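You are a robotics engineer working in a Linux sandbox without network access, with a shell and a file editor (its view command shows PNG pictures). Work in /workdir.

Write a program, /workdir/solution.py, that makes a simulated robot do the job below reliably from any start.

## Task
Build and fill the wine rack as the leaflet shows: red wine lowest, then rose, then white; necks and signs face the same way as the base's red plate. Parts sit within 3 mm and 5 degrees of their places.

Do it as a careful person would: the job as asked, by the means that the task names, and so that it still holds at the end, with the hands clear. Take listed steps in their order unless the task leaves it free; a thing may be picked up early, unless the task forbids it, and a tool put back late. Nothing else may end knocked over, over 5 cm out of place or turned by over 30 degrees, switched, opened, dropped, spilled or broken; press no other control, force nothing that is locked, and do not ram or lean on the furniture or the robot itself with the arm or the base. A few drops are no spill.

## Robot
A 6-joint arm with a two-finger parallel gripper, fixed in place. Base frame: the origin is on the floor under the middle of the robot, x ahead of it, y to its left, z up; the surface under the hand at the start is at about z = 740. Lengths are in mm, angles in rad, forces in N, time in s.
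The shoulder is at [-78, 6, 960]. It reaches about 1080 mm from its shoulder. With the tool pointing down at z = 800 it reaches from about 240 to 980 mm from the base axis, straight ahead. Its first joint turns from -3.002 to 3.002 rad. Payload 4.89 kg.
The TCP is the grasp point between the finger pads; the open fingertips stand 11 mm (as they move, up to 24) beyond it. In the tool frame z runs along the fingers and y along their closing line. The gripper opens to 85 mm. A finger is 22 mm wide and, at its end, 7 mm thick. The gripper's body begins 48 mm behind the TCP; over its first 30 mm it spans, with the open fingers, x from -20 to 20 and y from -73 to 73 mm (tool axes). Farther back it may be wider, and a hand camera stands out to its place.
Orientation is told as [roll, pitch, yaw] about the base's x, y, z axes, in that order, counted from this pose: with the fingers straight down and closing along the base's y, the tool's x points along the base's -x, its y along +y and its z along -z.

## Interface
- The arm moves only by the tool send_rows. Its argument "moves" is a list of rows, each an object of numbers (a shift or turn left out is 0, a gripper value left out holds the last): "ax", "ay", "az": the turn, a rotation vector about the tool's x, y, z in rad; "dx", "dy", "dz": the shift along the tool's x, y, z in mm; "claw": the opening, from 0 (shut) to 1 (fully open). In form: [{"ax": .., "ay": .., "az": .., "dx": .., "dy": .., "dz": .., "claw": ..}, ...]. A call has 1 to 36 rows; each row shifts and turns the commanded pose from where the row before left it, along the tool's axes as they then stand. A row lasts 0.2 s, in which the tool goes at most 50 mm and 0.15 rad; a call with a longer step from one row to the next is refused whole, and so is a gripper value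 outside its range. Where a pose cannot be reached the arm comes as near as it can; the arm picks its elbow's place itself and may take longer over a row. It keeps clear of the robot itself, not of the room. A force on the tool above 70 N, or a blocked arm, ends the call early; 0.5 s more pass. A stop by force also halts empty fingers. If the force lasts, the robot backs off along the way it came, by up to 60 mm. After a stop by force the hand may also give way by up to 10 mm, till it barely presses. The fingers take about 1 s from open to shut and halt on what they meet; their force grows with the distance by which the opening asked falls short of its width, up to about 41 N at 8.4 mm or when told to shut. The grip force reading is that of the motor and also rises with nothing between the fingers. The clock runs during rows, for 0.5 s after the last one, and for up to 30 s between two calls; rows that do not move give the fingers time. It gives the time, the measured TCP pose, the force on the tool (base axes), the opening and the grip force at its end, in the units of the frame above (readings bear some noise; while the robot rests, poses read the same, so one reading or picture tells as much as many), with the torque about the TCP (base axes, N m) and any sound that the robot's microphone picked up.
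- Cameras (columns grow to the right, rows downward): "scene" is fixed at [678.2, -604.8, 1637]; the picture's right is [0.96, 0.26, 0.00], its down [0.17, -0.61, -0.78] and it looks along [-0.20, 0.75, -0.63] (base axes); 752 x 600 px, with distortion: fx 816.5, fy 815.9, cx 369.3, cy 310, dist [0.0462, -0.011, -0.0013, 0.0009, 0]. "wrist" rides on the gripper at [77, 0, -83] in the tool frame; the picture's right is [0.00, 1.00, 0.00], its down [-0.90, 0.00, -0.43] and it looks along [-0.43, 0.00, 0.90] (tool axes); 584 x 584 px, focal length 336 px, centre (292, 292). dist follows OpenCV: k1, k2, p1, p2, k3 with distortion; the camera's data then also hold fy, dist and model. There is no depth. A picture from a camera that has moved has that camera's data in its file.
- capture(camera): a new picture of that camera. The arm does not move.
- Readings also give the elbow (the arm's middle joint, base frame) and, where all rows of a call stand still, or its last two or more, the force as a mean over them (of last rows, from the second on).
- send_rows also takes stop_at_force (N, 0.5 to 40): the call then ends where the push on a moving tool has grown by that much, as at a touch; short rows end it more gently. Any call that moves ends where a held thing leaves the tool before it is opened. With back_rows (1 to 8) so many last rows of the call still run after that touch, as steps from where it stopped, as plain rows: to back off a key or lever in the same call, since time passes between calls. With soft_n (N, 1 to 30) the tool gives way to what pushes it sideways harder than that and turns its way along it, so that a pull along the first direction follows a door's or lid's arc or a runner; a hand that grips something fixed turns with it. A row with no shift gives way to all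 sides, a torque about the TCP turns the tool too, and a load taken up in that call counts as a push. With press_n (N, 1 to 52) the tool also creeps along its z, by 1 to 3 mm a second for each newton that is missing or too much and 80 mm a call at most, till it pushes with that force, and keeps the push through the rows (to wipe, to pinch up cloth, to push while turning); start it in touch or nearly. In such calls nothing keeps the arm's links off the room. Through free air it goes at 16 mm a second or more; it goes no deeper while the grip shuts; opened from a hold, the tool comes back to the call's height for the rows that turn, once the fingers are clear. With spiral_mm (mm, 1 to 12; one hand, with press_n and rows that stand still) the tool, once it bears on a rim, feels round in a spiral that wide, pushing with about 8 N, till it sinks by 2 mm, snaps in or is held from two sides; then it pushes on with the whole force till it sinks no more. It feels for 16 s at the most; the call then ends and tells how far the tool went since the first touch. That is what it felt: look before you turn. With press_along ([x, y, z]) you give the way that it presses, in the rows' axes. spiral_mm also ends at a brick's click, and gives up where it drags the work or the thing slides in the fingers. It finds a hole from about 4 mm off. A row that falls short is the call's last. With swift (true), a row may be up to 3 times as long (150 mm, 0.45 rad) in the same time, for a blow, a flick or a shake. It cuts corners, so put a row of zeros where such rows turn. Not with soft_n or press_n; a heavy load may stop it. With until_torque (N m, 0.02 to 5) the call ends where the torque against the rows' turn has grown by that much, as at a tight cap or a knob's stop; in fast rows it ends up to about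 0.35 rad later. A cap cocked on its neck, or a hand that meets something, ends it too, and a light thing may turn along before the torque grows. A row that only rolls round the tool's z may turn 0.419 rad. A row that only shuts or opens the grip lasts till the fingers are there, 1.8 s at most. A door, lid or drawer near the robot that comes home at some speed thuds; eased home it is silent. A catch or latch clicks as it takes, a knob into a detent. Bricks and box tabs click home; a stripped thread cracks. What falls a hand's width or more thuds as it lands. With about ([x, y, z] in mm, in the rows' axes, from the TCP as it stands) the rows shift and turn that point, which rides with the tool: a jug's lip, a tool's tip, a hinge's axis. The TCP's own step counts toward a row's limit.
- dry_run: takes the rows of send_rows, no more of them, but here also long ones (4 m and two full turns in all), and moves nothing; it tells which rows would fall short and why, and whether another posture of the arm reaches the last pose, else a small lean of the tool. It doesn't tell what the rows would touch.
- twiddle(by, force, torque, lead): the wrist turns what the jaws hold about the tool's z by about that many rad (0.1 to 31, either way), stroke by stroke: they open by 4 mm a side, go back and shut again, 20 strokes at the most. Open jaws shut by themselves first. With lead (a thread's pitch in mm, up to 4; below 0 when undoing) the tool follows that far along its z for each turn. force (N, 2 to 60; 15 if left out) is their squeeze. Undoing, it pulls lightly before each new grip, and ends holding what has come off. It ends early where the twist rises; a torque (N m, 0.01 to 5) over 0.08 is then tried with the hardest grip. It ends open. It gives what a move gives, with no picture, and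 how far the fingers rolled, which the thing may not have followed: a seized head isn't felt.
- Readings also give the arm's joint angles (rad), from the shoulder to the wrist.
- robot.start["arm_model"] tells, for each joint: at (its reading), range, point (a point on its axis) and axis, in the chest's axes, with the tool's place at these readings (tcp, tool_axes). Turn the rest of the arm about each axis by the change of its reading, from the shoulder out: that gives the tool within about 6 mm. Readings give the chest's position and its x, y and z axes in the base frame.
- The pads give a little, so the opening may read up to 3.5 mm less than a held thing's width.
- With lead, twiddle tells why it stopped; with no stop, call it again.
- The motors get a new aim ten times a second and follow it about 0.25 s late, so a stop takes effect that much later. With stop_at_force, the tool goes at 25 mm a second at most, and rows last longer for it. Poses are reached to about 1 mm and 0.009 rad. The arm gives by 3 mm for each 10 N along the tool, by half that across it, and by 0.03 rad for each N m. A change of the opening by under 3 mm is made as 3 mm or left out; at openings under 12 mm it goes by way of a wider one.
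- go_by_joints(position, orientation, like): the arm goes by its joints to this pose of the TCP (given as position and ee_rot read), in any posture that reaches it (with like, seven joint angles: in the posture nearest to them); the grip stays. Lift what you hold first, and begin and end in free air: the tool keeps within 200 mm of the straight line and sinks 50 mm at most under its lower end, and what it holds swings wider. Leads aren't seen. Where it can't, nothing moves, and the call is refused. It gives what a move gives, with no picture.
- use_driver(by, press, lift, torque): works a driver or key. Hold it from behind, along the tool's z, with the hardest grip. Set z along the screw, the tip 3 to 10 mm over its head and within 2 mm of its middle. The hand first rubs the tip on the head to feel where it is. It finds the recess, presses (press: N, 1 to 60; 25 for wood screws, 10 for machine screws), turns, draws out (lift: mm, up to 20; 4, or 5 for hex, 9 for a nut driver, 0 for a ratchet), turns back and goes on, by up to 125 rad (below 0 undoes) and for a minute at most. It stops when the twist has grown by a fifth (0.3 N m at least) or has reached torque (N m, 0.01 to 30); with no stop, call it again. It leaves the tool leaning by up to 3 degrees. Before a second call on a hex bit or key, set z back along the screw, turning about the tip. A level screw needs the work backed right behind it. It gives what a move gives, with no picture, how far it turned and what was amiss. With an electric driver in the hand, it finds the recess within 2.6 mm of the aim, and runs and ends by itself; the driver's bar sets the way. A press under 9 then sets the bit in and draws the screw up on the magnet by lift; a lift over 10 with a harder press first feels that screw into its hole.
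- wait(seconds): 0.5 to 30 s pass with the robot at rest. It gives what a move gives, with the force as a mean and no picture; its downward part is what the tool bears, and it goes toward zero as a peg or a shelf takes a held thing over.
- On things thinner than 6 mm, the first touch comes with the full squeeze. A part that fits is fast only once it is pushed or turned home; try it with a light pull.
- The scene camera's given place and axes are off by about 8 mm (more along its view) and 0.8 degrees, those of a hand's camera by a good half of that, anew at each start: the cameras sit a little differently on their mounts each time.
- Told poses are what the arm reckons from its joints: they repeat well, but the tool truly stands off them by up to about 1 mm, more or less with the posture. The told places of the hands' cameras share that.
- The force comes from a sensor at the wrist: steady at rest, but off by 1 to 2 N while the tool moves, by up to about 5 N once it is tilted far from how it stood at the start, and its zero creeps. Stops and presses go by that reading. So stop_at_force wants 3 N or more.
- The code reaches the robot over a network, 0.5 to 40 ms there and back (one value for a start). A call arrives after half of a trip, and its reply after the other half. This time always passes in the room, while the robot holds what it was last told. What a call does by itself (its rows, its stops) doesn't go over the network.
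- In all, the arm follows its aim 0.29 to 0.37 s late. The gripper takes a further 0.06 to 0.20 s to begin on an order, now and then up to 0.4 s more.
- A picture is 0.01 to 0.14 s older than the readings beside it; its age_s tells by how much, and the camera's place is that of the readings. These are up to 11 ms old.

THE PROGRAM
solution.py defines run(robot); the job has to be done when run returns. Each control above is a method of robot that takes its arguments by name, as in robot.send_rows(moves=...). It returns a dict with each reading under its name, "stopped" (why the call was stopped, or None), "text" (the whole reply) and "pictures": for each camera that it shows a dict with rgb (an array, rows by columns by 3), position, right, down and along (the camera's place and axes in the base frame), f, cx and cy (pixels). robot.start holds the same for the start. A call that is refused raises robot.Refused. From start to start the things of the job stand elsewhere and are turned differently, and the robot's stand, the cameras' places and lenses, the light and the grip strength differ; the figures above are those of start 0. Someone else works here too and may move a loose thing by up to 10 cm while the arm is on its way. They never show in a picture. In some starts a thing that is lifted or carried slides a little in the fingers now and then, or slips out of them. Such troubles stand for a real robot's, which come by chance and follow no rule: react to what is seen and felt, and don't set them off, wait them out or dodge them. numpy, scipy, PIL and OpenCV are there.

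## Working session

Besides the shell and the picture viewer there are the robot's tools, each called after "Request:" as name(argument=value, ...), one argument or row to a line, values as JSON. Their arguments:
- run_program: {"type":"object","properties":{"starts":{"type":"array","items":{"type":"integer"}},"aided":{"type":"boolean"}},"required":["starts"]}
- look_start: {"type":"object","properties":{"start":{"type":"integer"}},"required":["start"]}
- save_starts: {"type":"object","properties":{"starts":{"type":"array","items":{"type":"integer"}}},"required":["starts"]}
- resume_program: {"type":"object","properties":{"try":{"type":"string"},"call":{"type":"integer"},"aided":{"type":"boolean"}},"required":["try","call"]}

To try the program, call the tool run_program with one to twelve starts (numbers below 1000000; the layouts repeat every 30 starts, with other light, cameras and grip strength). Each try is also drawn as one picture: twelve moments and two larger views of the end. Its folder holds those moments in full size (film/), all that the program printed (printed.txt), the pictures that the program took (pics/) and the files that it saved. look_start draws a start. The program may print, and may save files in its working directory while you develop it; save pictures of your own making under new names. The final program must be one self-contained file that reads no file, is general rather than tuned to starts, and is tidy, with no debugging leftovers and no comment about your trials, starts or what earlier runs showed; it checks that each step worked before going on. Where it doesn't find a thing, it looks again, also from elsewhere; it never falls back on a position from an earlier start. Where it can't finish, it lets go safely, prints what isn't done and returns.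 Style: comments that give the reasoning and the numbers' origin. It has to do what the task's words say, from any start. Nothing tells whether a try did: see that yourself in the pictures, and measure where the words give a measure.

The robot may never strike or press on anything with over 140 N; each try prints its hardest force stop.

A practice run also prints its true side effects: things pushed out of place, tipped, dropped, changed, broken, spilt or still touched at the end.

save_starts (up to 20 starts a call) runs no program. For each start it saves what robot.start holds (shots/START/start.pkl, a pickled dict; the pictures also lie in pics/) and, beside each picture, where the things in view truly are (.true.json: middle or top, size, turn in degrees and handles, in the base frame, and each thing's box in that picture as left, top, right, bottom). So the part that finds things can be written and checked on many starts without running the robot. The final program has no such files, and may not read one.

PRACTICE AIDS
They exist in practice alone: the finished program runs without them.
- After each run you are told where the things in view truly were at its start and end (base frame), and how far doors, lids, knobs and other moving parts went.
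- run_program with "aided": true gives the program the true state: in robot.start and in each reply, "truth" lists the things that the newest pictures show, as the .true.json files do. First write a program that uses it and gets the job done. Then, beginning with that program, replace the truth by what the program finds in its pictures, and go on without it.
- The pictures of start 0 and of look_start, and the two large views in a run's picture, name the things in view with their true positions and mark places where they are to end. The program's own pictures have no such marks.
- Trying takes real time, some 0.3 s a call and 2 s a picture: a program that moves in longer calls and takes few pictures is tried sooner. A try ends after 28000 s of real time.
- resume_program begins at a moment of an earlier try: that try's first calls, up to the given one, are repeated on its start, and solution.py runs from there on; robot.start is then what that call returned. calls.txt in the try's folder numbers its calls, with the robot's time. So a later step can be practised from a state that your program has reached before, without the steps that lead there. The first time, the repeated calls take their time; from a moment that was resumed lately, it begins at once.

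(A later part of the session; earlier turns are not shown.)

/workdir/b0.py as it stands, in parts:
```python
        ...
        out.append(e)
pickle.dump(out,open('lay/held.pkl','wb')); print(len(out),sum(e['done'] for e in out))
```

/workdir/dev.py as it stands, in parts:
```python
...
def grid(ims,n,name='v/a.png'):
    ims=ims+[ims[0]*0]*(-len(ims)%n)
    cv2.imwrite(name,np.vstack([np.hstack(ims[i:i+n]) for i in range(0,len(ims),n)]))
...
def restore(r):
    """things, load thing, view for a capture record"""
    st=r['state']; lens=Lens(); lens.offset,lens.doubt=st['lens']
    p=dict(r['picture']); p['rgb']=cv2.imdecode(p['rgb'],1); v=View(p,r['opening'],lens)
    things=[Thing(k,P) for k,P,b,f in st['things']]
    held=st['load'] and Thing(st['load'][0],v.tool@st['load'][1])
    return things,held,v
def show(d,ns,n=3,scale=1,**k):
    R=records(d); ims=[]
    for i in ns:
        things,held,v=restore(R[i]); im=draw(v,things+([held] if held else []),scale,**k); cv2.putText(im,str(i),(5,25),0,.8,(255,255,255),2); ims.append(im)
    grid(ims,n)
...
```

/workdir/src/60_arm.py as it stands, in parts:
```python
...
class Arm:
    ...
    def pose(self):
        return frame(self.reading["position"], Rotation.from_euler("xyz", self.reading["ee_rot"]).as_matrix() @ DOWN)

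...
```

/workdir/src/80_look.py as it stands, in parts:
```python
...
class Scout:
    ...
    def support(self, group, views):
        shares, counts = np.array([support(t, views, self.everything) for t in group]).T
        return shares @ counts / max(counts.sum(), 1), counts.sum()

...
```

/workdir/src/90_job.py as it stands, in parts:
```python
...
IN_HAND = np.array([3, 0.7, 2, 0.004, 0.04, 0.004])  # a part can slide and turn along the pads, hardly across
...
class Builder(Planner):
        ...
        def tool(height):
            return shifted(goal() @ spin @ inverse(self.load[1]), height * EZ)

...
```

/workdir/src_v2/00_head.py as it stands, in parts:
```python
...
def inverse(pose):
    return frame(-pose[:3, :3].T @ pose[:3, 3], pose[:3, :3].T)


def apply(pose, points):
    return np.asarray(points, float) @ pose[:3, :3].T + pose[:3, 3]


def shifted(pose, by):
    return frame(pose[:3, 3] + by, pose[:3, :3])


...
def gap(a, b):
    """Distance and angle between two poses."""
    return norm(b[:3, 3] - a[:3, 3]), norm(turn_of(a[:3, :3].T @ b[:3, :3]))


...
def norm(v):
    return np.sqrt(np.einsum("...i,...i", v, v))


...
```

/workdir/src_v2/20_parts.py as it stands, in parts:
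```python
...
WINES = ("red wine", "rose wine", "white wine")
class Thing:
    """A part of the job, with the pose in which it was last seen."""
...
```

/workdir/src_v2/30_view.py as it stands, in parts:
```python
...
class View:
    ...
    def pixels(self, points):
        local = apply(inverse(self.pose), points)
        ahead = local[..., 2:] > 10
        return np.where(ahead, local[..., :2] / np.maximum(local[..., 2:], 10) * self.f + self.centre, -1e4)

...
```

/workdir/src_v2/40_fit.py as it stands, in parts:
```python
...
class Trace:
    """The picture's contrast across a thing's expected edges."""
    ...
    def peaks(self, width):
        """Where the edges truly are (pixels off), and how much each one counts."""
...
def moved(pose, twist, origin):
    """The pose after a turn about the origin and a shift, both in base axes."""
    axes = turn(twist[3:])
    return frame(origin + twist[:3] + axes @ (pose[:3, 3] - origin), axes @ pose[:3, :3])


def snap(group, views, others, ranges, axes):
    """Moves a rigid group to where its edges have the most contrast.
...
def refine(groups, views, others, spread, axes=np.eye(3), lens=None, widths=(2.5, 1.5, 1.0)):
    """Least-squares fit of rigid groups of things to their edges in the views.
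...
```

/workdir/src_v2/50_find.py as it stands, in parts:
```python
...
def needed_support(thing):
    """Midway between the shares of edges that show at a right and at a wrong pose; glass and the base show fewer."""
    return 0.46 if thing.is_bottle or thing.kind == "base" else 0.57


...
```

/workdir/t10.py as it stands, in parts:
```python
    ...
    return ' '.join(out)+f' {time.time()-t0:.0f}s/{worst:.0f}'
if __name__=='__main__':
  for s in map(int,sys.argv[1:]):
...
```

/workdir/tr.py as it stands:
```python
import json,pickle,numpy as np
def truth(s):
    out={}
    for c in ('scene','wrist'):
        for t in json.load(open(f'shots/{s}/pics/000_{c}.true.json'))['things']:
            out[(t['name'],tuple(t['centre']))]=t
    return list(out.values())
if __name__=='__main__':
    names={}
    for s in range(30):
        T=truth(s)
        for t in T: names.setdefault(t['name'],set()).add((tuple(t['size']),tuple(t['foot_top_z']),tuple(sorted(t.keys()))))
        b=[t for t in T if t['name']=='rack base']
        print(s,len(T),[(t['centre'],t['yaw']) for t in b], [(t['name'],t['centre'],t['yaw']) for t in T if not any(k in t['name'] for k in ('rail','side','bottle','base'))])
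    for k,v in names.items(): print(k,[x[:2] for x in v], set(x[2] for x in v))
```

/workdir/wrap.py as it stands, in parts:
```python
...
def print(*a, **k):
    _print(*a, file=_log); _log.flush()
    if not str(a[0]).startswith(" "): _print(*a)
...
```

```bash
cd /workdir && cat > b1.py <<'E'
from dev import *
E=pickle.load(open('lay/held.pkl','rb'))
def view_of(r): return restore(r)[2]
def unmask(v):
    rows=np.arange(v.free.shape[0]); edge=v.pixels(apply(v.tool,[20,0,-52.0]))[1]
    v.free=np.pad(np.ones(np.subtract(v.free.shape,4),np.uint8),2); v.free[int(max(edge,0)):]=0
def m_old(v,part):
    axes=v.tool[:3,:3]; expected=part.pose; fits=[]
    for ranges in ({}, {0: 14, 2: 12, 4: 0.12}, {0: 24, 2: 18, 4: 0.3}):
        part.pose = expected
        if ranges: snap([part], [v], [], ranges, axes)
        refine([[part]], [v], [], IN_HAND, axes, widths=(4, 2.5, 1.5, 1))
        fits.append((support(part, [v], [])[0] - 0.05 * len(fits), part.pose))
        if fits[-1][0] > needed_support(part) + 0.25: break
    s,part.pose=max(fits,key=lambda f:f[0]); return s
def m_un(v,part): unmask(v); return m_old(v,part)
def m_prior(v,part): return 1
def evaluate(m,verbose=False,sel=lambda e:True):
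    rows=[]
    for i,e in enumerate(E):
        if not e['done'] or not sel(e): continue
        load=e['prior']
        for r in e['caps']:
            v=view_of(r); part=Thing(e['kind'],v.tool@load); s=m(v,part); load=inverse(v.tool)@part.pose
        base=[P for k,P,b,f in e['after'][-1]['things'] if k=='base'][0]
        pred=Thing(e['kind'],inverse(base)@e['hand']@load); fin=Thing(e['kind'],e['final'])
        err=pred.middle-fin.middle; tilt=pred.pose[2,2]
        rows.append([*err,tilt*100,s,e['g'],WINES.index(e['kind']),i])
        if verbose: print(i,e['d'],e['kind'][:3],e['g'],err.round(1),round(tilt,3),round(s,2))
    return np.array(rows)
def report(name,A):
    def rs(x): return f'{np.median(x):5.2f}±{1.48*np.median(np.abs(x-np.median(x))):4.2f}({np.abs(x).max():4.1f})'
    print(name)
    for lab,s in [('all',A[:,5]>=0),('g0',A[:,5]==0),('g.4',A[:,5]==.4),('g1.2',A[:,5]==1.2),('g2',A[:,5]==2),('red',A[:,6]==0),('clear',A[:,6]>0)]:
        if s.any(): print(f'  {lab:6}{s.sum():4} x',rs(A[s,0]),'y',rs(A[s,1]),'z',rs(A[s,2]),'tilt',rs(A[s,3]),'share',np.percentile(A[s,4],[0,10,50]).round(2))
if __name__=='__main__':
    for name in sys.argv[1:]: report(name,evaluate(globals()[name]))
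E
python b1.py m_old m_prior & python b1.py m_un; wait
```

```text
m_un
  all    128 x -0.15±0.51( 1.7) y  0.32±0.67( 2.6) z  0.47±0.54( 4.4) tilt -0.05±1.30( 5.9) share [0.72 0.77 0.93]
  g0      42 x -0.15±0.42( 1.5) y  0.20±0.54( 1.5) z  0.59±0.40( 4.4) tilt -0.35±0.60( 2.3) share [0.72 0.77 0.98]
  g.4     32 x -0.32±0.40( 1.7) y  0.26±0.86( 1.7) z  0.40±0.65( 2.4) tilt -0.01±1.84( 5.8) share [0.72 0.76 0.88]
  g1.2    47 x  0.16±0.57( 1.1) y  0.40±0.58( 2.6) z  0.25±0.36( 4.2) tilt  0.11±1.40( 5.9) share [0.73 0.79 0.93]
  g2       7 x -0.30±0.27( 1.2) y  0.58±0.34( 0.9) z  0.35±1.00( 2.5) tilt  0.91±2.88( 3.8) share [0.84 0.86 0.9 ]
  red     44 x -0.12±0.64( 1.7) y  0.24±0.57( 1.6) z  0.32±0.48( 1.3) tilt -0.19±1.16( 3.8) share [0.82 0.88 0.95]
  clear   84 x -0.18±0.43( 1.5) y  0.37±0.71( 2.6) z  0.49±0.53( 4.4) tilt -0.00±1.30( 5.9) share [0.72 0.75 0.9 ]
m_old
  all    128 x -0.04±0.40( 1.4) y -0.07±0.96( 3.3) z  0.66±1.25( 4.7) tilt  0.31±0.56( 1.4) share [0.72 0.83 0.95]
  g0      42 x -0.08±0.37( 1.2) y  0.07±0.52( 1.5) z  0.23±0.70( 4.7) tilt  0.64±0.35( 1.4) share [0.74 0.77 0.99]
  g.4     32 x -0.17±0.42( 1.2) y -0.20±1.34( 3.0) z  1.42±1.36( 3.8) tilt  0.42±0.45( 1.3) share [0.72 0.8  0.92]
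  g1.2    47 x  0.11±0.58( 1.4) y -0.45±1.32( 3.3) z  0.85±1.06( 2.7) tilt -0.01±0.42( 1.3) share [0.72 0.87 0.95]
  g2       7 x -0.12±0.17( 1.1) y  0.36±0.45( 1.7) z  0.84±1.86( 2.6) tilt -0.35±0.08( 0.8) share [0.85 0.85 0.93]
  red     44 x  0.05±0.41( 1.2) y  0.13±0.80( 2.2) z  0.66±1.05( 2.6) tilt  0.15±0.42( 1.0) share [0.85 0.92 0.97]
  clear   84 x -0.07±0.37( 1.4) y -0.23±1.08( 3.3) z  0.66±1.37( 4.7) tilt  0.44±0.64( 1.4) share [0.72 0.78 0.92]
m_prior
  all    128 x -0.10±0.47( 4.6) y  0.46±0.55( 5.3) z  0.11±0.91( 4.9) tilt -0.60±1.35(11.3) share [1. 1. 1.]
  g0      42 x -0.11±0.40( 1.4) y  0.16±0.44( 1.7) z  0.45±0.73( 4.5) tilt -0.19±1.42( 2.9) share [1. 1. 1.]
  g.4     32 x -0.28±0.43( 1.4) y  0.55±0.52( 5.3) z  0.09±0.91( 2.8) tilt -1.89±2.13( 6.7) share [1. 1. 1.]
  g1.2    47 x  0.05±0.60( 4.6) y  0.71±0.44( 4.2) z -0.00±0.84( 4.9) tilt -0.61±0.94(11.3) share [1. 1. 1.]
  g2       7 x -0.31±0.50( 1.6) y  0.66±0.55( 1.7) z -0.37±1.53( 2.1) tilt -3.75±4.45( 8.5) share [1. 1. 1.]
  red     44 x -0.09±0.58( 1.6) y  0.55±0.40( 5.3) z  0.13±1.00( 2.8) tilt -0.59±0.85( 8.5) share [1. 1. 1.]
  clear   84 x -0.11±0.41( 4.6) y  0.37±0.61( 4.8) z  0.10±0.83( 4.9) tilt -0.61±1.65(11.3) share [1. 1. 1.]
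```

```bash
cd /workdir && cat > b2.py <<'E'
from b1 import *
def m_new(v,part,log=None):
    unmask(v); axes=v.tool[:3,:3]; expected=part.pose; fits=[]; along=expected[:3,2]
    for slid,ranges in [(0,{})]+[(s,{0:12,2:12,4:0.12}) for s in (0,-18,18,-36,36)]+[(0,{0:24,2:18,4:.3})]:
        part.pose=shifted(expected,slid*along)
        if ranges: snap([part],[v],[],ranges,axes)
        refine([[part]],[v],[],IN_HAND,axes,widths=(4,2.5,1.5,1))
        fits.append((support(part,[v],[])[0]-0.03*bool(ranges),part.pose))
        if fits[-1][0]>GOOD: break
    if log is not None: log+=[round(f[0],2) for f in fits]
    s,part.pose=max(fits,key=lambda f:f[0]); return s
GOOD=float(sys.argv[1])
rng=np.random.default_rng(0); bad=0; tot=0; t0=time.time()
for i,e in enumerate(E):
    if i%2!=int(sys.argv[2]): continue
    r=e['caps'][0]; v=view_of(r); part=Thing(e['kind'],v.tool@e['prior']); log=[]
    g=GOOD; GOOD=2; s=m_new(v,part,log); GOOD=g; ref=Thing(e['kind'],part.pose); pr=Thing(e['kind'],v.tool@e['prior'])
    if norm(ref.middle-pr.middle)>3 or s<.7: print(i,e['d'],r['n'],e['kind'],e['g'],log,(ref.pose[:3,:3].T@(ref.middle-pr.middle)).round(1),round(gap(ref.pose,pr.pose)[1],2))
    for k in range(2):
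        axes=v.tool[:3,:3]; a=rng.uniform(-1,1,3)*[32,6,.15]*(.3 if k else 1)
        tw=np.r_[a[0]*ref.pose[:3,2]+a[1]*np.cross(axes[:,1],ref.pose[:3,2]),a[2]*axes[:,1]]
        part.pose=moved(ref.pose,tw,apply(v.tool,[0,0,3])); log=[]; s2=m_new(v,part,log); tot+=1
        if norm(part.middle-ref.middle)>1.5: bad+=1; print('   miss',i,e['kind'][:3],e['g'],a.round(2),'ref',round(s,2),log,(ref.pose[:3,:3].T@(part.middle-ref.middle)).round(1))
print(bad,tot,time.time()-t0)
E
python b2.py 0.8 0 > o1.txt & python b2.py 0.8 1 > o2.txt; wait; cat o1.txt o2.txt | cut -c1-150
```

```text
   miss 0 red 2 [ 8.77 -2.76 -0.14] ref 0.91 [0.36, 0.75, 0.87] [-1.7 -0.   0.8]
   miss 6 whi 0 [-7.21  0.61  0.01] ref 1.0 [0.52, 0.92] [ 0.   0.  -2.2]
   miss 8 red 1.2 [9.23 0.67 0.01] ref 0.95 [0.42, 0.84] [-0.9  0.8  1. ]
   miss 10 ros 0 [12.06 -1.33 -0.11] ref 0.77 [0.58, 0.65, 0.48, 0.41, 0.45, 0.37, 0.65] [-0.2 -0.  10.3]
   miss 24 ros 0 [-1.44  0.43  0.04] ref 0.99 [0.85] [-0.  -0.  -2.5]
   miss 40 red 0.4 [-9.96 -0.84  0.14] ref 0.91 [0.46, 0.51, 0.61, 0.79, 0.44, 0.83] [ 0.2 -1.2 23. ]
   miss 42 ros 0.4 [24.84 -3.29 -0.11] ref 0.89 [0.4, 0.43, 0.83] [-0.1 -0.7 -2.5]
   miss 50 red 1.2 [-31.36  -1.62  -0.13] ref 0.94 [0.4, 0.47, 0.37, 0.85] [-0.9  2.  -0.1]
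   miss 50 red 1.2 [ 2.93 -0.81  0.02] ref 0.94 [0.88] [-0.7  1.3  0.2]
   miss 54 ros 0 [-3.67 -0.83  0.03] ref 0.98 [0.92] [-0.1  0.  -2.4]
   miss 68 red 2 [4.97 1.23 0.14] ref 0.95 [0.81] [0.3 0.7 1.9]
   miss 68 red 2 [-8.21 -0.    0.02] ref 0.95 [0.43, 0.86] [-0.2 -1.4 -1.2]
   miss 70 red 1.2 [-20.66  -1.34  -0.13] ref 0.96 [0.52, 0.9] [-0.  -1.6 -1.5]
   miss 70 red 1.2 [ 4.34 -1.48 -0.01] ref 0.96 [0.83] [ 0.3 -2.9  0.3]
   miss 72 ros 1.2 [23.91 -0.33  0.12] ref 0.77 [0.45, 0.53, 0.75, 0.46, 0.75, 0.44, 0.63] [-0.  -0.   2.6]
   miss 72 ros 1.2 [ 5.11  1.5  -0.03] ref 0.77 [0.52, 0.69, 0.79, 0.54, 0.44, 0.48, 0.75] [ 0.3 -0.6 -5.9]
78 162 84 red wine 1.2 [0.53, 0.95, 0.95, 0.47, 0.57, 0.44, 0.95] [-0.2 -0.9 -4.8] 0.01
   miss 90 ros 0 [15.64  4.22 -0.11] ref 0.83 [0.41, 0.53, 0.58, 0.43, 0.5, 0.41, 0.6] [0.8 0.2 5.6]
   miss 90 ros 0 [3.91 1.16 0.04] ref 0.83 [0.67, 0.74, 0.65, 0.5, 0.5, 0.48, 0.73] [-0.4 -0.3 -2.2]
92 165 371 white wine 0.4 [0.89, 0.94, 0.58, 0.57, 0.27, 0.45, 0.94] [ 2.4  1.5 -2.1] 0.02
   miss 94 whi 0 [26.49 -0.29  0.11] ref 0.82 [0.39, 0.41, 0.77, 0.45, 0.76, 0.45, 0.46] [0.4 2.1 7.1]
   miss 98 ros 0.4 [-4.88  1.04 -0.11] ref 0.88 [0.79, 0.83] [ 0.1  0.  -1.8]
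   miss 100 ros 0.4 [25.4   1.   -0.14] ref 0.97 [0.34, 0.41, 0.61, 0.36, 0.55, 0.35, 0.4] [ 1.1 -0.6 -3.7]
   miss 110 red 1.2 [28.4  -3.61  0.  ] ref 0.96 [0.51, 0.45, 0.91] [-1.4 -0.6 -0.6]
   miss 114 ros 0 [-8.18 -0.91  0.01] ref 0.77 [0.67, 0.69, 0.47, 0.72, 0.41, 0.46, 0.69] [0.  0.7 8.3]
   miss 116 whi 0.4 [-6.77  5.9   0.13] ref 0.86 [0.44, 0.7, 0.44, 0.67, 0.25, 0.42, 0.47] [-0.4 -0.5 -2. ]
   miss 122 ros 1.2 [ 5.12 -3.71  0.14] ref 0.86 [0.41, 0.86] [-0.  -0.6  1.9]
   miss 130 ros 0.4 [ 7.93  1.16 -0.03] ref 0.9 [0.63, 0.81] [-1.7 -0.4  0.9]
134 172 398 white wine 0.4 [0.63, 0.79, 0.59, 0.57, 0.31, 0.35, 0.82] [-1.2  1.9 -3.4] 0.01
26 138 93.33141684532166
   miss 1 red 0 [ 8.77 -2.76 -0.14] ref 0.96 [0.24, 0.91] [-1.4 -1.1 -0.2]
   miss 7 red 0.4 [-12.82  -0.93  -0.14] ref 0.92 [0.43, 0.83] [ 0.  -1.6  0.8]
   miss 11 ros 0.4 [12.06 -1.33 -0.11] ref 0.93 [0.4, 0.66, 0.84] [-1.4 -1.   1.1]
   miss 13 whi 0.4 [-0.91  4.67  0.13] ref 0.98 [0.84] [ 3.   5.3 -1.1]
   miss 17 ros 1.2 [-5.    1.36 -0.04] ref 0.89 [0.82] [ 0.3 -1.  -4. ]
   miss 19 whi 1.2 [-10.49  -4.2   -0.01] ref 0.91 [0.49, 0.88] [ 0.  -0.2  1.6]
   miss 21 red 1.2 [-6.11 -3.62 -0.12] ref 0.9 [0.83] [-0.8 -2.1 -2.7]
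   miss 25 ros 0 [-3.82  5.46 -0.  ] ref 0.89 [0.84] [ 0.9 -2.1 -2.6]
   miss 25 ros 0 [-1.44  0.43  0.04] ref 0.89 [0.89] [ 0.  -0.3 -2.4]
   miss 29 red 1.2 [-5.46  2.81  0.06] ref 0.9 [0.44, 0.84] [-0.4  1.3 -1. ]
   miss 29 red 1.2 [ 8.3  -1.39  0.02] ref 0.9 [0.47, 0.91] [-1.1  2.1  0.9]
   miss 37 red 2 [-29.41   2.78   0.03] ref 0.92 [0.46, 0.55, 0.48, 0.91] [-1.  -2.1 -0.9]
   miss 39 ros 1.2 [16.51  0.15  0.13] ref 0.81 [0.5, 0.78, 0.71, 0.46, 0.5, 0.45, 0.65] [ 0.2 -0.   3.1]
   miss 43 ros 0.4 [24.84 -3.29 -0.11] ref 0.74 [0.42, 0.53, 0.78, 0.48, 0.64, 0.42, 0.53] [ 0.1 -0.2  1.9]
   miss 43 ros 0.4 [-4.06  0.31  0.  ] ref 0.74 [0.61, 0.7, 0.38, 0.78, 0.29, 0.54, 0.77] [ 0.  -0.1  2. ]
   miss 53 ros 1.2 [28.4  -4.48  0.11] ref 0.91 [0.7, 0.74, 0.79, 0.61, 0.64, 0.57, 0.74] [-1.  -0.   1.5]
55 133 397 white wine 1.2 [0.46, 0.7, 0.75, 0.4, 0.37, 0.63, 0.74] [ -0.2   0.  -18.1] 0.01
   miss 57 whi 2 [ 9.5  -0.66 -0.03] ref 0.88 [0.59, 0.82] [-0.   0.   1.8]
   miss 63 ros 0 [-6.68  4.92  0.02] ref 0.81 [0.35, 0.61, 0.45, 0.56, 0.41, 0.48, 0.6] [-0.4 -2.1 -8.5]
   miss 69 red 1.2 [-8.21 -0.    0.02] ref 0.92 [0.57, 0.92] [-0.6 -0.7 -1.2]
   miss 75 whi 1.2 [-27.29  -5.16   0.11] ref 0.82 [0.26, 0.46, 0.3, 0.71, 0.24, 0.81] [-0.2  0.1  2.4]
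85 165 80 red wine 0.4 [0.83, 0.84, 0.62, 0.38, 0.53, 0.32, 0.91] [ 2.2  1.2 -5.6] 0.04
   miss 95 red 1.2 [26.49 -0.29  0.11] ref 0.83 [0.63, 0.78, 0.79, 0.7, 0.57, 0.65, 0.76] [-0.6 -3.   2.5]
   miss 95 red 1.2 [ 3.87 -0.74  0.02] ref 0.83 [0.86] [ 0.  -0.3  2.1]
   miss 97 red 1.2 [ 4.52 -4.87 -0.03] ref 0.9 [0.74, 0.87] [-0.1  1.2  1.3]
   miss 99 ros 0 [-4.88  1.04 -0.11] ref 0.77 [0.53, 0.58, 0.56, 0.63, 0.56, 0.47, 0.55] [-0.1 -0.2 10.6]
   miss 99 ros 0 [8.33 0.66 0.03] ref 0.77 [0.6, 0.56, 0.62, 0.47, 0.58, 0.45, 0.63] [-0.4 -0.4 10.5]
   miss 101 whi 0.4 [25.4   1.   -0.14] ref 0.91 [0.48, 0.65, 0.68, 0.52, 0.71, 0.45, 0.47] [-0.6 -0.3 -1.6]
   miss 105 ros 1.2 [16.2  -0.73  0.03] ref 0.91 [0.53, 0.84] [0.2 0.1 1.6]
   miss 133 ros 0 [-1.98 -1.07  0.04] ref 1.0 [0.92] [ 0.7 -0.9 -2.2]
28 138 94.3490002155304
```

```bash
cd /workdir && cat > b3.py <<'E'
from b1 import *
ims=[]
for i in map(int,sys.argv[1:]):
    e=E[i]; v=view_of(e['caps'][-1]); part=Thing(e['kind'],v.tool@e['prior']); s=m_un(v,part)
    im=cv2.resize(np.clip(v.rgb[:,:,::-1]*1.4,0,255).astype('u1'),None,fx=1.7,fy=1.7,interpolation=cv2.INTER_CUBIC)
    t=Trace(v,part,[],3); off,w=t.peaks(1.0); hit=(np.abs(off)<np.maximum(.9,.6*norm(t.pull)))&(w>.3)
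    for p,h,c in zip(t.pixels,hit,t.clean): cv2.circle(im,tuple(np.round(((p+.5)*1.7-.5)*16).astype(int)),16,(255,255,0) if h else (0,0,255) if c else (0,255,255),-1,cv2.LINE_AA,4)
    im=im[:,260:740].copy(); cv2.putText(im,f'{i} {s:.2f}',(5,25),0,.8,(255,255,255),2); ims.append(im)
grid(ims,4)
E
python b3.py 10 99 43 95
```

```text
(no output)
```

View /workdir/v/a.png

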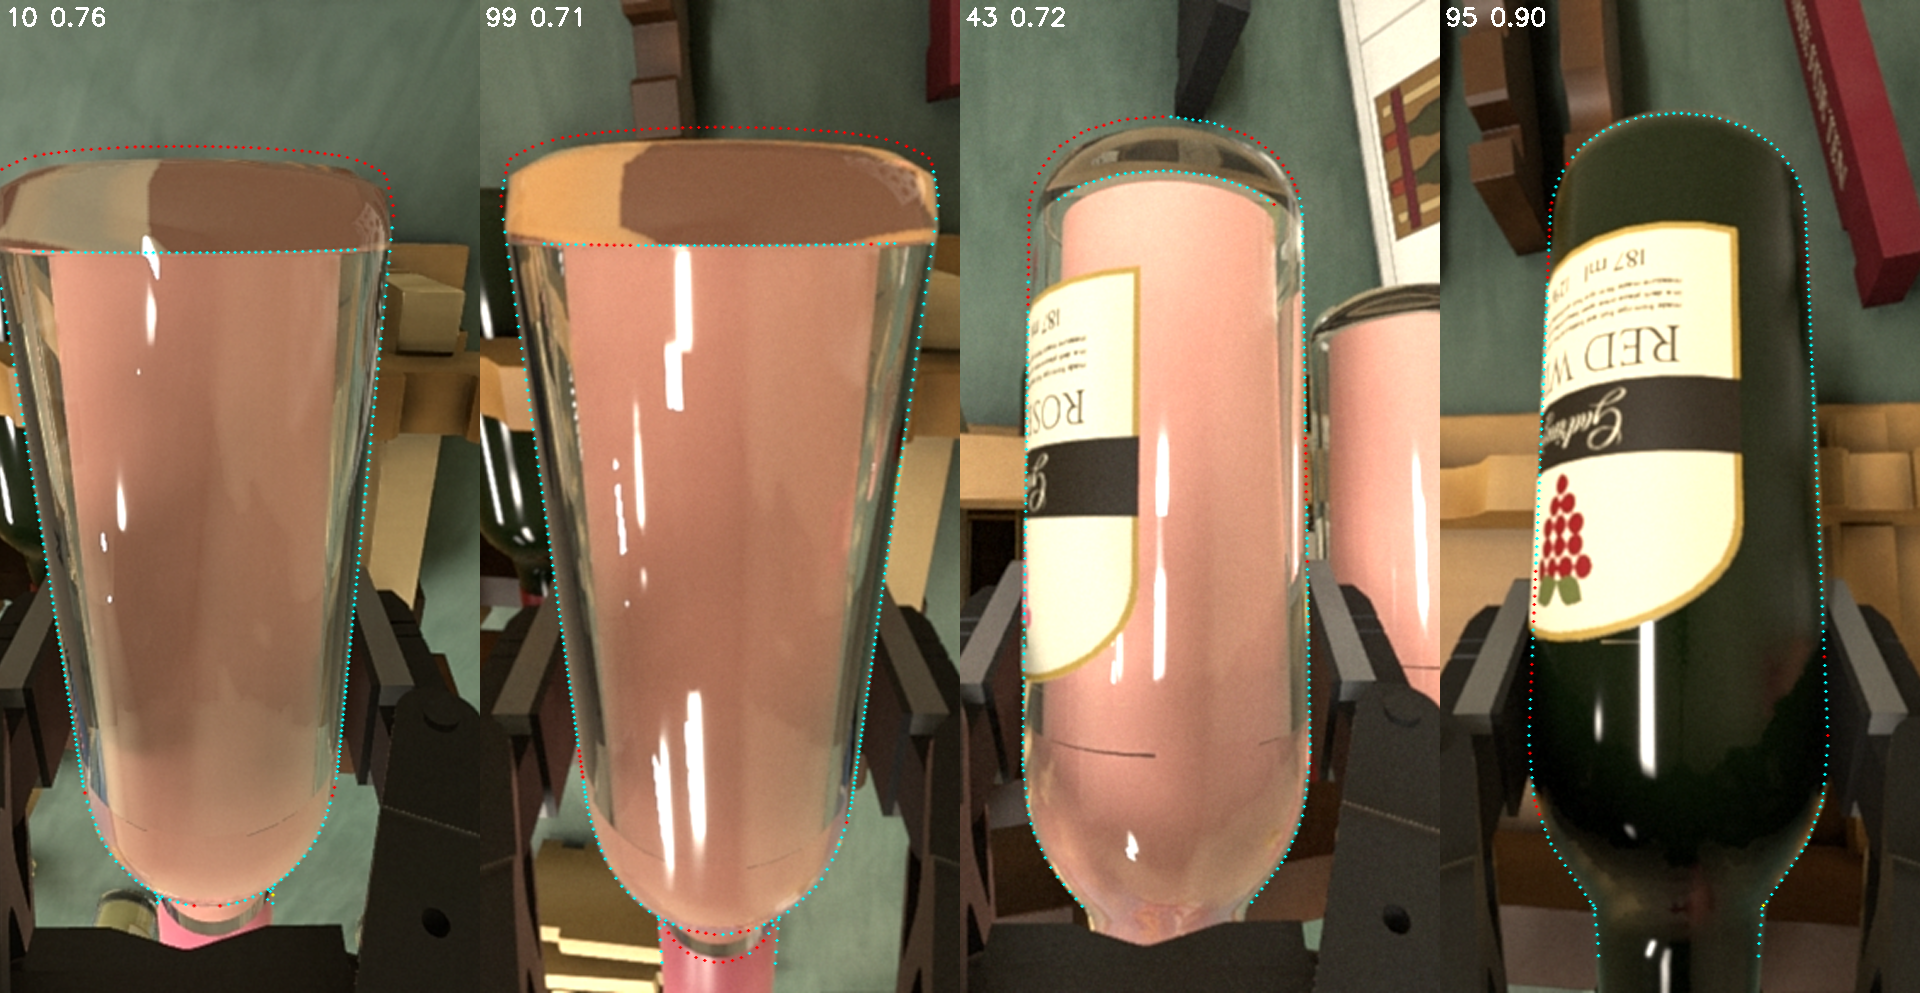

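```bash
cd /workdir && cat > b4.py <<'E'
from b1 import *
def mk(share,twice,good):
  def m(v,part):
    unmask(v); axes=v.tool[:3,:3]; expected=part.pose; fits=[]; along=expected[:3,2]; mid=part.middle
    for slid,ranges in [(0,{})]+[(s,{0:12,2:12,4:0.12}) for s in (0,-18,18,-36,36)]+[(0,{0:24,2:18,4:.3})]:
        part.pose=shifted(expected,slid*along)
        if ranges: snap([part],[v],[],ranges,axes)
        refine([[part]],[v],[],IN_HAND,axes,widths=(6,4,2.5,1.5,1) if twice else (4,2.5,1.5,1))
        fits.append((support(part,[v],[])[0]-0.05*bool(ranges),part.pose))
        if max(f[0] for f in fits)>good: break
    s,part.pose=max(fits,key=lambda f:f[0])
    slid=(part.middle-mid)@along
    if abs(slid)<3: part.pose=shifted(part.pose,-share*slid*along)
    return s
  return m
for a in eval(sys.argv[1]):
    A=evaluate(mk(*a)); report(str(a),A); print('   rms y',np.sqrt(np.mean((A[:,1]-.35)**2)).round(2),(np.abs(A[:,1]-.35)>1.3).sum())
E
python b4.py "[(0,0,.71),(.7,0,.71),(1,0,.71)]" > o1.txt & python b4.py "[(0,1,.71),(.7,1,.71),(0,1,.85)]" > o2.txt; wait; cat o1.txt o2.txt | grep -E "^\(|all|rms"
```

```text
(0, 0, 0.71)
  all    128 x -0.16±0.50( 3.5) y  0.32±0.67(21.7) z  0.47±0.55( 4.4) tilt -0.05±1.30(10.4) share [0.72 0.77 0.93]
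   rms y 1.99 9
(0.7, 0, 0.71)
  all    128 x -0.16±0.50( 3.5) y  0.34±0.56(21.6) z  0.46±0.54( 4.4) tilt -0.05±1.32(10.4) share [0.71 0.77 0.94]
   rms y 1.97 6
(1, 0, 0.71)
  all    128 x -0.17±0.50( 3.5) y  0.46±0.53(21.6) z  0.48±0.53( 4.5) tilt -0.03±1.38(10.4) share [0.71 0.77 0.93]
   rms y 2.0 9
(0, 1, 0.71)
  all    128 x -0.16±0.49( 3.2) y  0.27±0.63(22.3) z  0.44±0.57( 4.4) tilt -0.03±1.35(10.9) share [0.71 0.82 0.94]
   rms y 2.04 6
(0.7, 1, 0.71)
  all    128 x -0.17±0.49( 3.2) y  0.34±0.58(22.3) z  0.46±0.58( 4.4) tilt -0.02±1.53(10.9) share [0.71 0.81 0.94]
   rms y 2.04 5
(0, 1, 0.85)
  all    128 x -0.16±0.51( 3.2) y  0.24±0.61(22.3) z  0.37±0.62( 4.1) tilt -0.03±1.33(10.9) share [0.73 0.85 0.94]
   rms y 2.04 5
```

```bash
cd /workdir && awk '/ == 14 white wine True t 833/,/ == .* t 1[3-9]/' runs/023_start133/log.txt | grep -v '^  # [0-9]*$' | grep -v "force on the tool changed" | cut -c1-130 | head -120
```

```text
 == 14 white wine True t 833 cost 8.88 1.2 [-0.  1. -0.]
   locate white wine 1 0.81 84.0 [0.685 0.002]
   locate white wine 1 0.73 239.0 [0.225 0.015]
   gripped None 51.1 26.8 [-2.1 -1.1  1.8] [0.314 0.002]
   in hand [0.55, 0.46, 0.38] [-0.13 -0.42 -0.62] [ 0.001 -0.004 -0.001]
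   locate base 15 0.87 438.0 [0.272 0.001]
   in hand [0.6, 0.79] [-7.49 -0.12  5.98] [-0.     0.117  0.   ]
   locate base 15 0.87 446.0 [0.2 0. ]
   off [-1.58  5.52  9.04] 0.1189
   down [-0.72  0.38 -2.74] [ 0.1 -1.9  1. ]
   locate base 15 0.83 831.0 [0.499 0.003]
   anchor [-0.43  0.35 -0.  ] 3
   locate white wine 1 0.36 163.0 [1.977 0.003]
   sits white wine False [0. 0. 0.] 0.0
The white wine does not sit well.
   locate dark rail 1 0.87 206.0 [0.154 0.001]
   sits dark rail True [-0.54  0.45 -0.  ] 0.001
   locate oak rail 1 0.86 161.0 [0.751 0.   ]
   sits oak rail True [-0.84  0.22 -0.  ] 0.0
 == 14 white wine True t 876 cost 0.84 0 [-0.  1. -0.]
   locate white wine 1 0.35 155.0 [9.92  0.013]
Setback: the white wine is not where it was.
   at 14 [ 456.  564. 1152.] 62.9
   locate base 15 0.78 4170.0 [0.401 0.001]
   locate dark rail 1 0.88 1016.0 [0.089 0.001]
   sits dark rail True [-0.47  0.4   0.  ] 0.001
   locate oak rail 1 0.86 747.0 [0.116 0.001]
   sits oak rail True [-0.74  0.16 -0.  ] 0.001
   locate red sign 1 1.0 448.0 [0.332 0.001]
   locate black sign 1 0.91 315.0 [0.093 0.   ]
   locate white wine 1 0.29 791.0 [6.84  0.004]
   locate base 15 0.74 6984.0 [0.17  0.001]
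   locate dark rail 1 0.82 1211.0 [0.119 0.   ]
   sits dark rail True [-0.58  0.34  0.  ] 0.0
   locate oak rail 1 0.74 894.0 [0.059 0.   ]
   sits oak rail True [-0.77  0.12 -0.  ] 0.0
   locate leaflet 1 0.78 1037.0 [0.215 0.   ]
   locate side board 1 0.93 581.0 [0.236 0.002]
   locate side board 1 0.95 393.0 [0.065 0.001]
   locate red sign 1 0.95 859.0 [0.255 0.001]
   locate white wine 1 0.85 207.0 [0.302 0.002]
   locate black sign 1 0.91 1022.0 [0.314 0.   ]
   hunt red wine 1.3 0.28 [616. 802. 761.]
   hunt red wine 1.2 0.31 [616. 803. 761.]
   hunt red wine 1.2 0.28 [617. 803. 761.]
   hunt red wine 1.2 0.28 [616. 803. 761.]
   locate base 15 0.74 7597.0 [0.112 0.   ]
   locate dark rail 1 0.82 1262.0 [0.066 0.001]
   sits dark rail True [-0.58  0.28  0.  ] 0.001
   locate oak rail 1 0.73 1008.0 [0.027 0.   ]
   sits oak rail True [-0.76  0.09 -0.  ] 0.0
   locate leaflet 1 0.89 974.0 [0.169 0.   ]
   locate side board 1 0.92 617.0 [0.256 0.   ]
   locate side board 1 0.9 501.0 [0.117 0.002]
   locate red sign 1 0.93 750.0 [0.159 0.   ]
   locate white wine 1 0.84 234.0 [0.227 0.001]
   locate black sign 1 0.97 942.0 [0.124 0.   ]
   hunt red wine 1.9 0.25 [615. 802. 760.]
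   hunt red wine 1.9 0.25 [617. 801. 762.]
   hunt red wine 1.9 0.29 [615. 803. 759.]
   hunt red wine 1.9 0.29 [615. 803. 758.]
   hunt red wine 1.8 0.29 [615. 803. 759.]
   hunt red wine 1.8 0.25 [617. 801. 759.]
 == 14 white wine True t 1018 cost 8.82 1.2 [ 0.  1. -0.]
   locate white wine 1 0.91 87.0 [0.149 0.035]
   locate white wine 1 0.81 258.0 [0.443 0.006]
   gripped None 51.6 26.7 [-3.7 -0.4  1.2] [0.863 0.008]
SHORT [0.92 0.36 1.88 2.95 2.05 2.91] [] [7.31 0.02]
SHORT [0.91 0.36 1.89 2.95 2.04 2.9 ] [] [6.33 0.02]
Setback: there is no way to set the white wine down.
   at 14 [ 451.  544. 1010.] 51.6
Setback: there is no room to set the white wine down.
   at 14 [ 451.  544. 1010.] 51.6
   locate black sign 1 0.92 657.0 [4.217 0.049]
   locate white wine 1 0.17 362.0 [2.964 0.007]
   hunt red wine 4.8 0.88 [262. 735. 767.]
   hunt red wine 4.8 0.88 [262. 735. 767.]
   hunt red wine 4.8 0.88 [262. 735. 767.]
   hunt red wine 4.7 0.88 [262. 735. 767.]
   hunt red wine 4.7 0.89 [262. 735. 767.]
   hunt red wine 4.7 0.88 [262. 735. 767.]
   found white wine [262. 735. 766.] [-0.37  0.93 -0.  ] True
   found white wine [159. 612. 834.] [0. 0. 1.] True
 == 14 white wine True t 1093 cost 9.22 2 [ 0.  1. -0.]
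   locate white wine 1 0.94 83.0 [0.014 0.   ]
   locate white wine 1 0.75 297.0 [0.054 0.022]
   gripped None 51.1 26.7 [-0.7  0.2 -1.1] [1.51  0.007]
   in hand [0.46, 0.84] [1.4  0.49 1.34] [-0.002 -0.118  0.002]
   locate base 15 0.49 362.0 [1.543 0.008]
   in hand [0.92] [-0.   -0.28 -0.55] [-0.001  0.001  0.001]
   locate base 15 0.46 294.0 [0.455 0.004]
Setback: the base is not where it was.
   at 14 [ 443.  539. 1001.] 51.1
   locate base 15 0.53 2454.0 [1.779 0.001]
   locate dark rail 1 0.58 585.0 [1.563 0.013]
   sits dark rail True [-0.64 -1.29  0.  ] 0.013
   locate oak rail 1 0.62 579.0 [1.005 0.009]
   sits oak rail True [-0.47  1.05 -0.  ] 0.009
   locate red sign 1 0.95 219.0 [0.33  0.001]
   locate white wine 1 0.64 69.0 [0.914 0.001]
Setback: there is no room to set the white wine down.
   at 14 [ 604.  445. 1078.] 51.1
   locate black sign 1 0.91 506.0 [0.24  0.006]
   locate white wine 1 0.86 473.0 [0.545 0.004]
   locate white wine 1 0.87 362.0 [6.764 0.011]
 == 14 white wine True t 1177 cost 9.27 2 [ 0.  1. -0.]
   locate white wine 1 0.96 84.0 [0.224 0.009]
   locate white wine 1 0.78 297.0 [0.225 0.008]
   gripped None 51.6 27.0 [ 1.   1.5 -1.4] [0.736 0.005]
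   in hand [0.87] [-0.21 -0.55 -1.14] [ 0.    -0.015 -0.   ]
   locate base 15 0.55 346.0 [1.401 0.008]
   in hand [0.85] [ 0.13 -0.07 -0.01] [-0.    -0.003  0.   ]
   locate base 15 0.58 356.0 [0.353 0.001]
   off [ 0.39 -0.21 -0.02] 0.0086
   down [-1.29  0.21  2.32] [-2.4  0.6 -2.4]
   locate base 15 0.42 824.0 [1.472 0.005]
Setback: the base is not where it was.
   at 14 [ 420.  493. 1134.] 63.1
   locate base 15 0.44 4368.0 [0.776 0.   ]
   locate base 15 0.44 4386.0 [0.64  0.004]
```

```bash
cd /workdir && cat src/55_hunt.py; awk '/ == 14 white wine True t 833/,/hunt/' runs/023_start133/log.txt | grep '^  # [0-9]*$' | tr -d '\n' | cut -c1-150; python -c "
from dev import *
show('runs/023_start133',[405,407,409,411,413,415],3,1,mask=False)" 2>&1 | tail -1
```

```text
# ---------------------------------------------------------------- finding what has fallen

FREE = np.array([10, 10, 10, 0.1, 0.1, 0.1])  # the spread for a thing that may lean on others
SURE = 0.15  # so much more support is asked of a pose that was picked from very many
# The hunt's stages: poses kept, rounds, the size of a random step in mm, and the pictures' blur in pixels.
STAGES = [(160, 5, 14.0, 5.0), (60, 7, 8.0, 3.0), (24, 9, 4.0, 1.5), (10, 10, 2.0, 0.7)]


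@functools.lru_cache(maxsize=None)
def wire_model(kind):
    """A part about its middle: points on its edges, each with a direction and the normals of
    its two faces; which of those edges are creases; and points inside of it."""
    thing = Thing(kind, np.eye(4))
    if thing.is_bottle:  # twelve facets round the axis
        profile = BOTTLE_SIDE[[0, 2, 3, 5, 6, 10, 11]]
        out = [np.array([np.cos(a), np.sin(a), 0]) for a in np.radians(np.arange(0, 390, 15))]
        edges = [(r * out[k] + z * EZ, s * out[k] + w * EZ, out[k - 1], out[k + 1])
                 for k in range(1, 25, 2) for (z, r), (w, s) in zip(profile, profile[1:])]
        edges += [(r * out[k - 1] + z * EZ, r * out[k + 1] + z * EZ, out[k], face)
                  for k in range(1, 25, 2) for z, r, face in ((1, 24, -EZ), (187, CAP_R, EZ))]
        edges = np.array(edges)
    else:
        edges = PRISMS[kind][0].edges
    length = np.cumsum(norm(edges[:, 1] - edges[:, 0]))
    marks = np.arange(0, length[-1], 11.0)
    index = np.searchsorted(length, marks)
    a, b, first, second = edges[index].transpose(1, 0, 2)
    middle = (thing.low + thing.high) / 2
    points = b - unit(b - a) * (length[index] - marks)[:, None] - middle
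    inner = box_points(thing.low + 4, thing.high - 4, 22)
    inner = inner[thing.distance(inner) < -1] if not thing.is_bottle else np.array(
        [(x * r, y * r, z) for z, r in ((8, 21), (40, 21), (70, 21), (100, 21), (155, 9), (180, 9))
         for x, y in ((1, 0), (0, 1), (-1, 0), (0, -1))])
    parts = (points, unit(b - a), first, second, inner - middle)
    return [part.astype(np.float32) for part in parts] + [np.sum(first * second, 1) < 0.8]


class Clues:
    """What a view shows that the known things do not account for."""

    def __init__(self, view, table, known, kind):
        self.view = view
        across, down = [cv2.Sobel(view.smooth, -1, *way, ksize=1) / 2 for way in ((1, 0), (0, 1))]
        xx, yy, xy = np.sum(across * across, 2), np.sum(down * down, 2), np.sum(across * down, 2)
        # Edges as vectors of twice their angle, which can be blurred; their contrast levels off as in Trace.
        edges = np.dstack([xx - yy, 2 * xy]) / (xx + yy + (2.5 + 0.05 * norm(view.smooth)) ** 2)[..., None]
        covered, told, top = np.zeros((3,) + view.free.shape, np.uint8)
        for thing in known:
            pixels = view.pixels(thing.outline(view.eye, 8 / view.f)[0])
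            pixels = pixels[pixels[:, 0] > -1e4].round().astype(np.int32)
            if len(pixels):
                cv2.fillConvexPoly(told if thing.kind == "leaflet" else covered, cv2.convexHull(pixels), 1)
            for x, y in Trace(view, thing, known, 1).pixels:
                cv2.circle(told, (round(x), round(y)), 2, 1, -1)
        covered = cv2.dilate(covered | told, np.ones((3, 3)))
        ground = view.on_plane(np.dstack(np.indices(top.shape)[::-1])[::4, ::4], table.z)[..., :2]
        on_table = np.array([table.inside(p) > 0 for p in ground[::2, ::2].reshape(-1, 2)], np.uint8)
        on_table = cv2.resize(on_table.reshape(ground[::2, ::2].shape[:2]), top.shape[::-1])
        bare = table.likeness(view, "table")
        like = table.likeness(view, "cap" if kind in WINES else kind)
        solid = np.where(covered, 0.2 * like, 0.5 * like + 0.5 * (1 - bare) * on_table) - 1.5 * bare
        self.seeds = np.argwhere((cv2.blur(solid * view.free, (5, 5)) + 0.3 * norm(edges) * (1 - told) * like) > 0.4)[:, ::-1]
        self.maps = np.dstack([edges * (1 - told)[..., None], 1 - covered, solid]).astype(np.float32) * view.free[..., None]

    def blur(self, width):
        self.blurred = cv2.GaussianBlur(self.maps, (0, 0), width)
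        self.blurred[..., :2] *= np.hypot(1, width / 1.5)  # an edge keeps its height as it widens

    def score(self, axes, middles, model):
        """How well each of many poses accounts for the clues."""
        points, along, first, second, inner, crease = model
        view = self.view
        pose = view.pose.astype(np.float32)
        eye = np.einsum("nji,nj->ni", axes, pose[:3, 3] - middles)
        facing = [eye @ normal.T > np.sum(normal * points, 1) for normal in (first, second)]
        shown = (facing[0] ^ facing[1]) | (facing[0] & crease)
        into, origin = pose[:3, :3].T @ axes, ((middles - pose[:3, 3]) @ pose[:3, :3])[..., None]
        local, way = into @ np.vstack([points, inner]).T + origin, into @ along.T
        flat = local[:, :2] / np.maximum(local[:, 2:], 50)
        values = view.sample(self.blurred, flat.transpose(0, 2, 1) * view.f + view.centre.astype(np.float32))
        x, y = (way[:, :2] - flat[..., :len(points)] * way[:, 2:]).transpose(1, 0, 2)
        edge = values[:, :len(points)]
        match = ((y * y - x * x) * edge[..., 0] - 2 * x * y * edge[..., 1]) / (x * x + y * y + 0.1)
        # An edge that is missing counts against a pose only where nothing known could hide it.
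        return np.sum(shown * (match * (0.6 + 0.4 * edge[..., 2]) - 0.2 * edge[..., 2]), 1) / 60 + values[:, len(points):, 3].mean(1)


def settled(axes, middles, kind, table):
    """Keeps poses out of the table; returns their middles and how high they float."""
    lowest = (axes[:, 2] @ wire_model(kind)[0].T).min(1) + middles[:, 2] - table.z
    return middles - np.minimum(lowest, 0)[:, None] * EZ.astype(np.float32), np.maximum(lowest, 0)


def first_poses(clues, kind, table, random, count=5000):
    """Random poses over the unexplained patches; most lie flat, or lean on a long edge."""
    spots = np.vstack([c.view.on_plane(c.seeds, table.z + 20) for c in clues])
    spots = spots[random.integers(len(spots), size=count)]
    quarter = random.choice([0, 1, 1, 1, -1, -1, -1, 2], count) * np.pi / 2
    roll = np.where(random.random(count) < 0.55, quarter, random.uniform(-np.pi, np.pi, count))
    pitch = random.normal(0, 0.2, count) * (random.random(count) < 0.3)
    axes = Rotation.from_euler("xyz", np.c_[roll, pitch, random.uniform(-np.pi, np.pi, count)]).as_matrix()
    middles = spots + axes[:, :, 0] * random.uniform(-80, 80, (count, 1))
    middles[:, 2] = table.z - 200
    axes = axes @ turn(EY * np.pi / 2) if kind in WINES else axes
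    middles = settled(axes, middles, kind, table)[0]
    middles[:, 2] += random.uniform(0, 45, count) * (random.random(count) < 0.15)
    return axes.astype(np.float32), middles.astype(np.float32)


def hunt(table, views, kind, known, random):
    """The likeliest poses of a part that may lie or lean in any way, by random trials that are bred on."""
    clues = [Clues(view, table, known, kind) for view in views]
    if sum(len(c.seeds) for c in clues) < 100:
        return []
    model, size = wire_model(kind), Thing(kind, np.eye(4))
    half = (size.high - size.low) / 2
    # A step turns the part so that its farthest edge moves about as far as a shift would take it.
    scale = np.r_[np.sqrt(half / 40), 1 / np.sqrt(half @ half - half ** 2)]
    if size.is_bottle:
        scale[5] = 0

    def rate(axes, middles):
        middles, height = settled(axes, middles, kind, table)
        return middles, sum(c.score(axes, middles, model) for c in clues) - 0.004 * len(clues) * np.sqrt(10 * height)

    axes, middles = first_poses(clues, kind, table, random)
    for keep, rounds, step, blur in STAGES:
        for c in clues:
            c.blur(blur)
        middles, scores = rate(axes, middles)
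        picked = []
        for k in np.argsort(-scores):  # the best, but not twice the same
            if len(picked) < keep and not any(
                    (norm(middles[picked] - middles[k]) < step) & (np.einsum("nij,ij->n", axes[picked], axes[k]) > 2.9)):
                picked.append(k)
        axes, middles, scores = axes[picked], middles[picked], scores[picked]
        for _ in range(rounds):
            steps = random.normal(0, step, (len(picked), 14, 6)) * scale * (random.random((len(picked), 14, 6)) < 0.45)
            steps[:, 0, 3:], steps[:, 1, 3:] = np.pi * EX, np.pi * EY  # turned over, a part looks much the same
            steps[:, :2, :3] = 0
            new_axes = axes[:, None] @ Rotation.from_rotvec(steps[..., 3:].reshape(-1, 3)).as_matrix().reshape(-1, 14, 3, 3)
            new_middles = middles[:, None] + np.einsum("nij,nkj->nki", axes, steps[..., :3])
            new_axes = new_axes.reshape(-1, 3, 3).astype(np.float32)
            new_middles, new_scores = rate(new_axes, new_middles.reshape(-1, 3).astype(np.float32))
            best = new_scores.reshape(-1, 14).argmax(1) + 14 * np.arange(len(picked))
            better = new_scores[best] > scores
            for old, new in ((axes, new_axes), (middles, new_middles), (scores, new_scores)):
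                old[better] = new[best[better]]
    centre = frame(-(size.low + size.high) / 2)
    return [(scores[k], Thing(kind, frame(middles[k], turn(turn_of(axes[k]))) @ centre)) for k in np.argsort(-scores)]


def square(thing, table):
    """Sets a fitted pose squarely on the table if it is that, within the fit's error."""
    if thing.kind == "side board" and thing.pose[2, 2] < 0:  # it is the same either way up
        thing.pose = thing.pose @ upside_down(thing)
    up = thing.pose[2, :3]
    k = np.abs(up).argmax()
    rest = thing.resting(unit(up * [1, 1, 0]) if thing.is_bottle and k < 2 else np.eye(3)[k] * np.sign(up[k]))
    level = Thing(thing.kind, level_frame(*thing.middle[:2], table.z, yaw_of(thing.pose @ inverse(rest))) @ rest)
    thing.level = norm(level.corners() - thing.corners()).max() < (4.0 if thing.is_bottle else 2.5)
    if thing.level:
        thing.pose = level.pose


def upside_down(thing):
    return frame(thing.high[2] * EZ, turn(EX * np.pi))


def find_fallen(table, views, wanted, known, random):
    """The part of a wanted kind that shows best, however it lies; None if none does."""
    best, best_merit = None, 0.0
    for kind in {WINES[0] if kind in WINES else kind for kind in wanted if kind not in ("base", "leaflet")}:
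        guesses = hunt(table, views, kind, known, random)
        for score, thing in guesses[:6]:
            if score < max(1.2, 0.6 * guesses[0][0]):  # a part in one view scores about 1
                break
            refine([[thing]], views, known, FREE, widths=(3, 2, 1.2, 1))
            share = support(thing, views, known)[0]
            print("   hunt", kind, round(float(score), 1), round(share, 2), thing.middle.round())  #DEV
            if share > needed_support(thing) + SURE and not any(overlap(thing, t) or overlap(t, thing) for t in known):
                if share + score / 50 > best_merit:
                    best, best_merit = thing, share + score / 50
    if best and best.is_bottle:  # a colour that is not missing would be a misreading
        best.kind = wine_in(best.pose, table, views, known, [kind for kind in wanted if kind in WINES])
    if best:
        square(best, table)
    return best


  # 389  # 391  # 397  # 399  # 405  # 407  # 409  # 411  # 413  # 415  # 417  # 419  # 421  # 423  # 425  # 427  # 429  # 431  # 433  # 435  # 437  #
```

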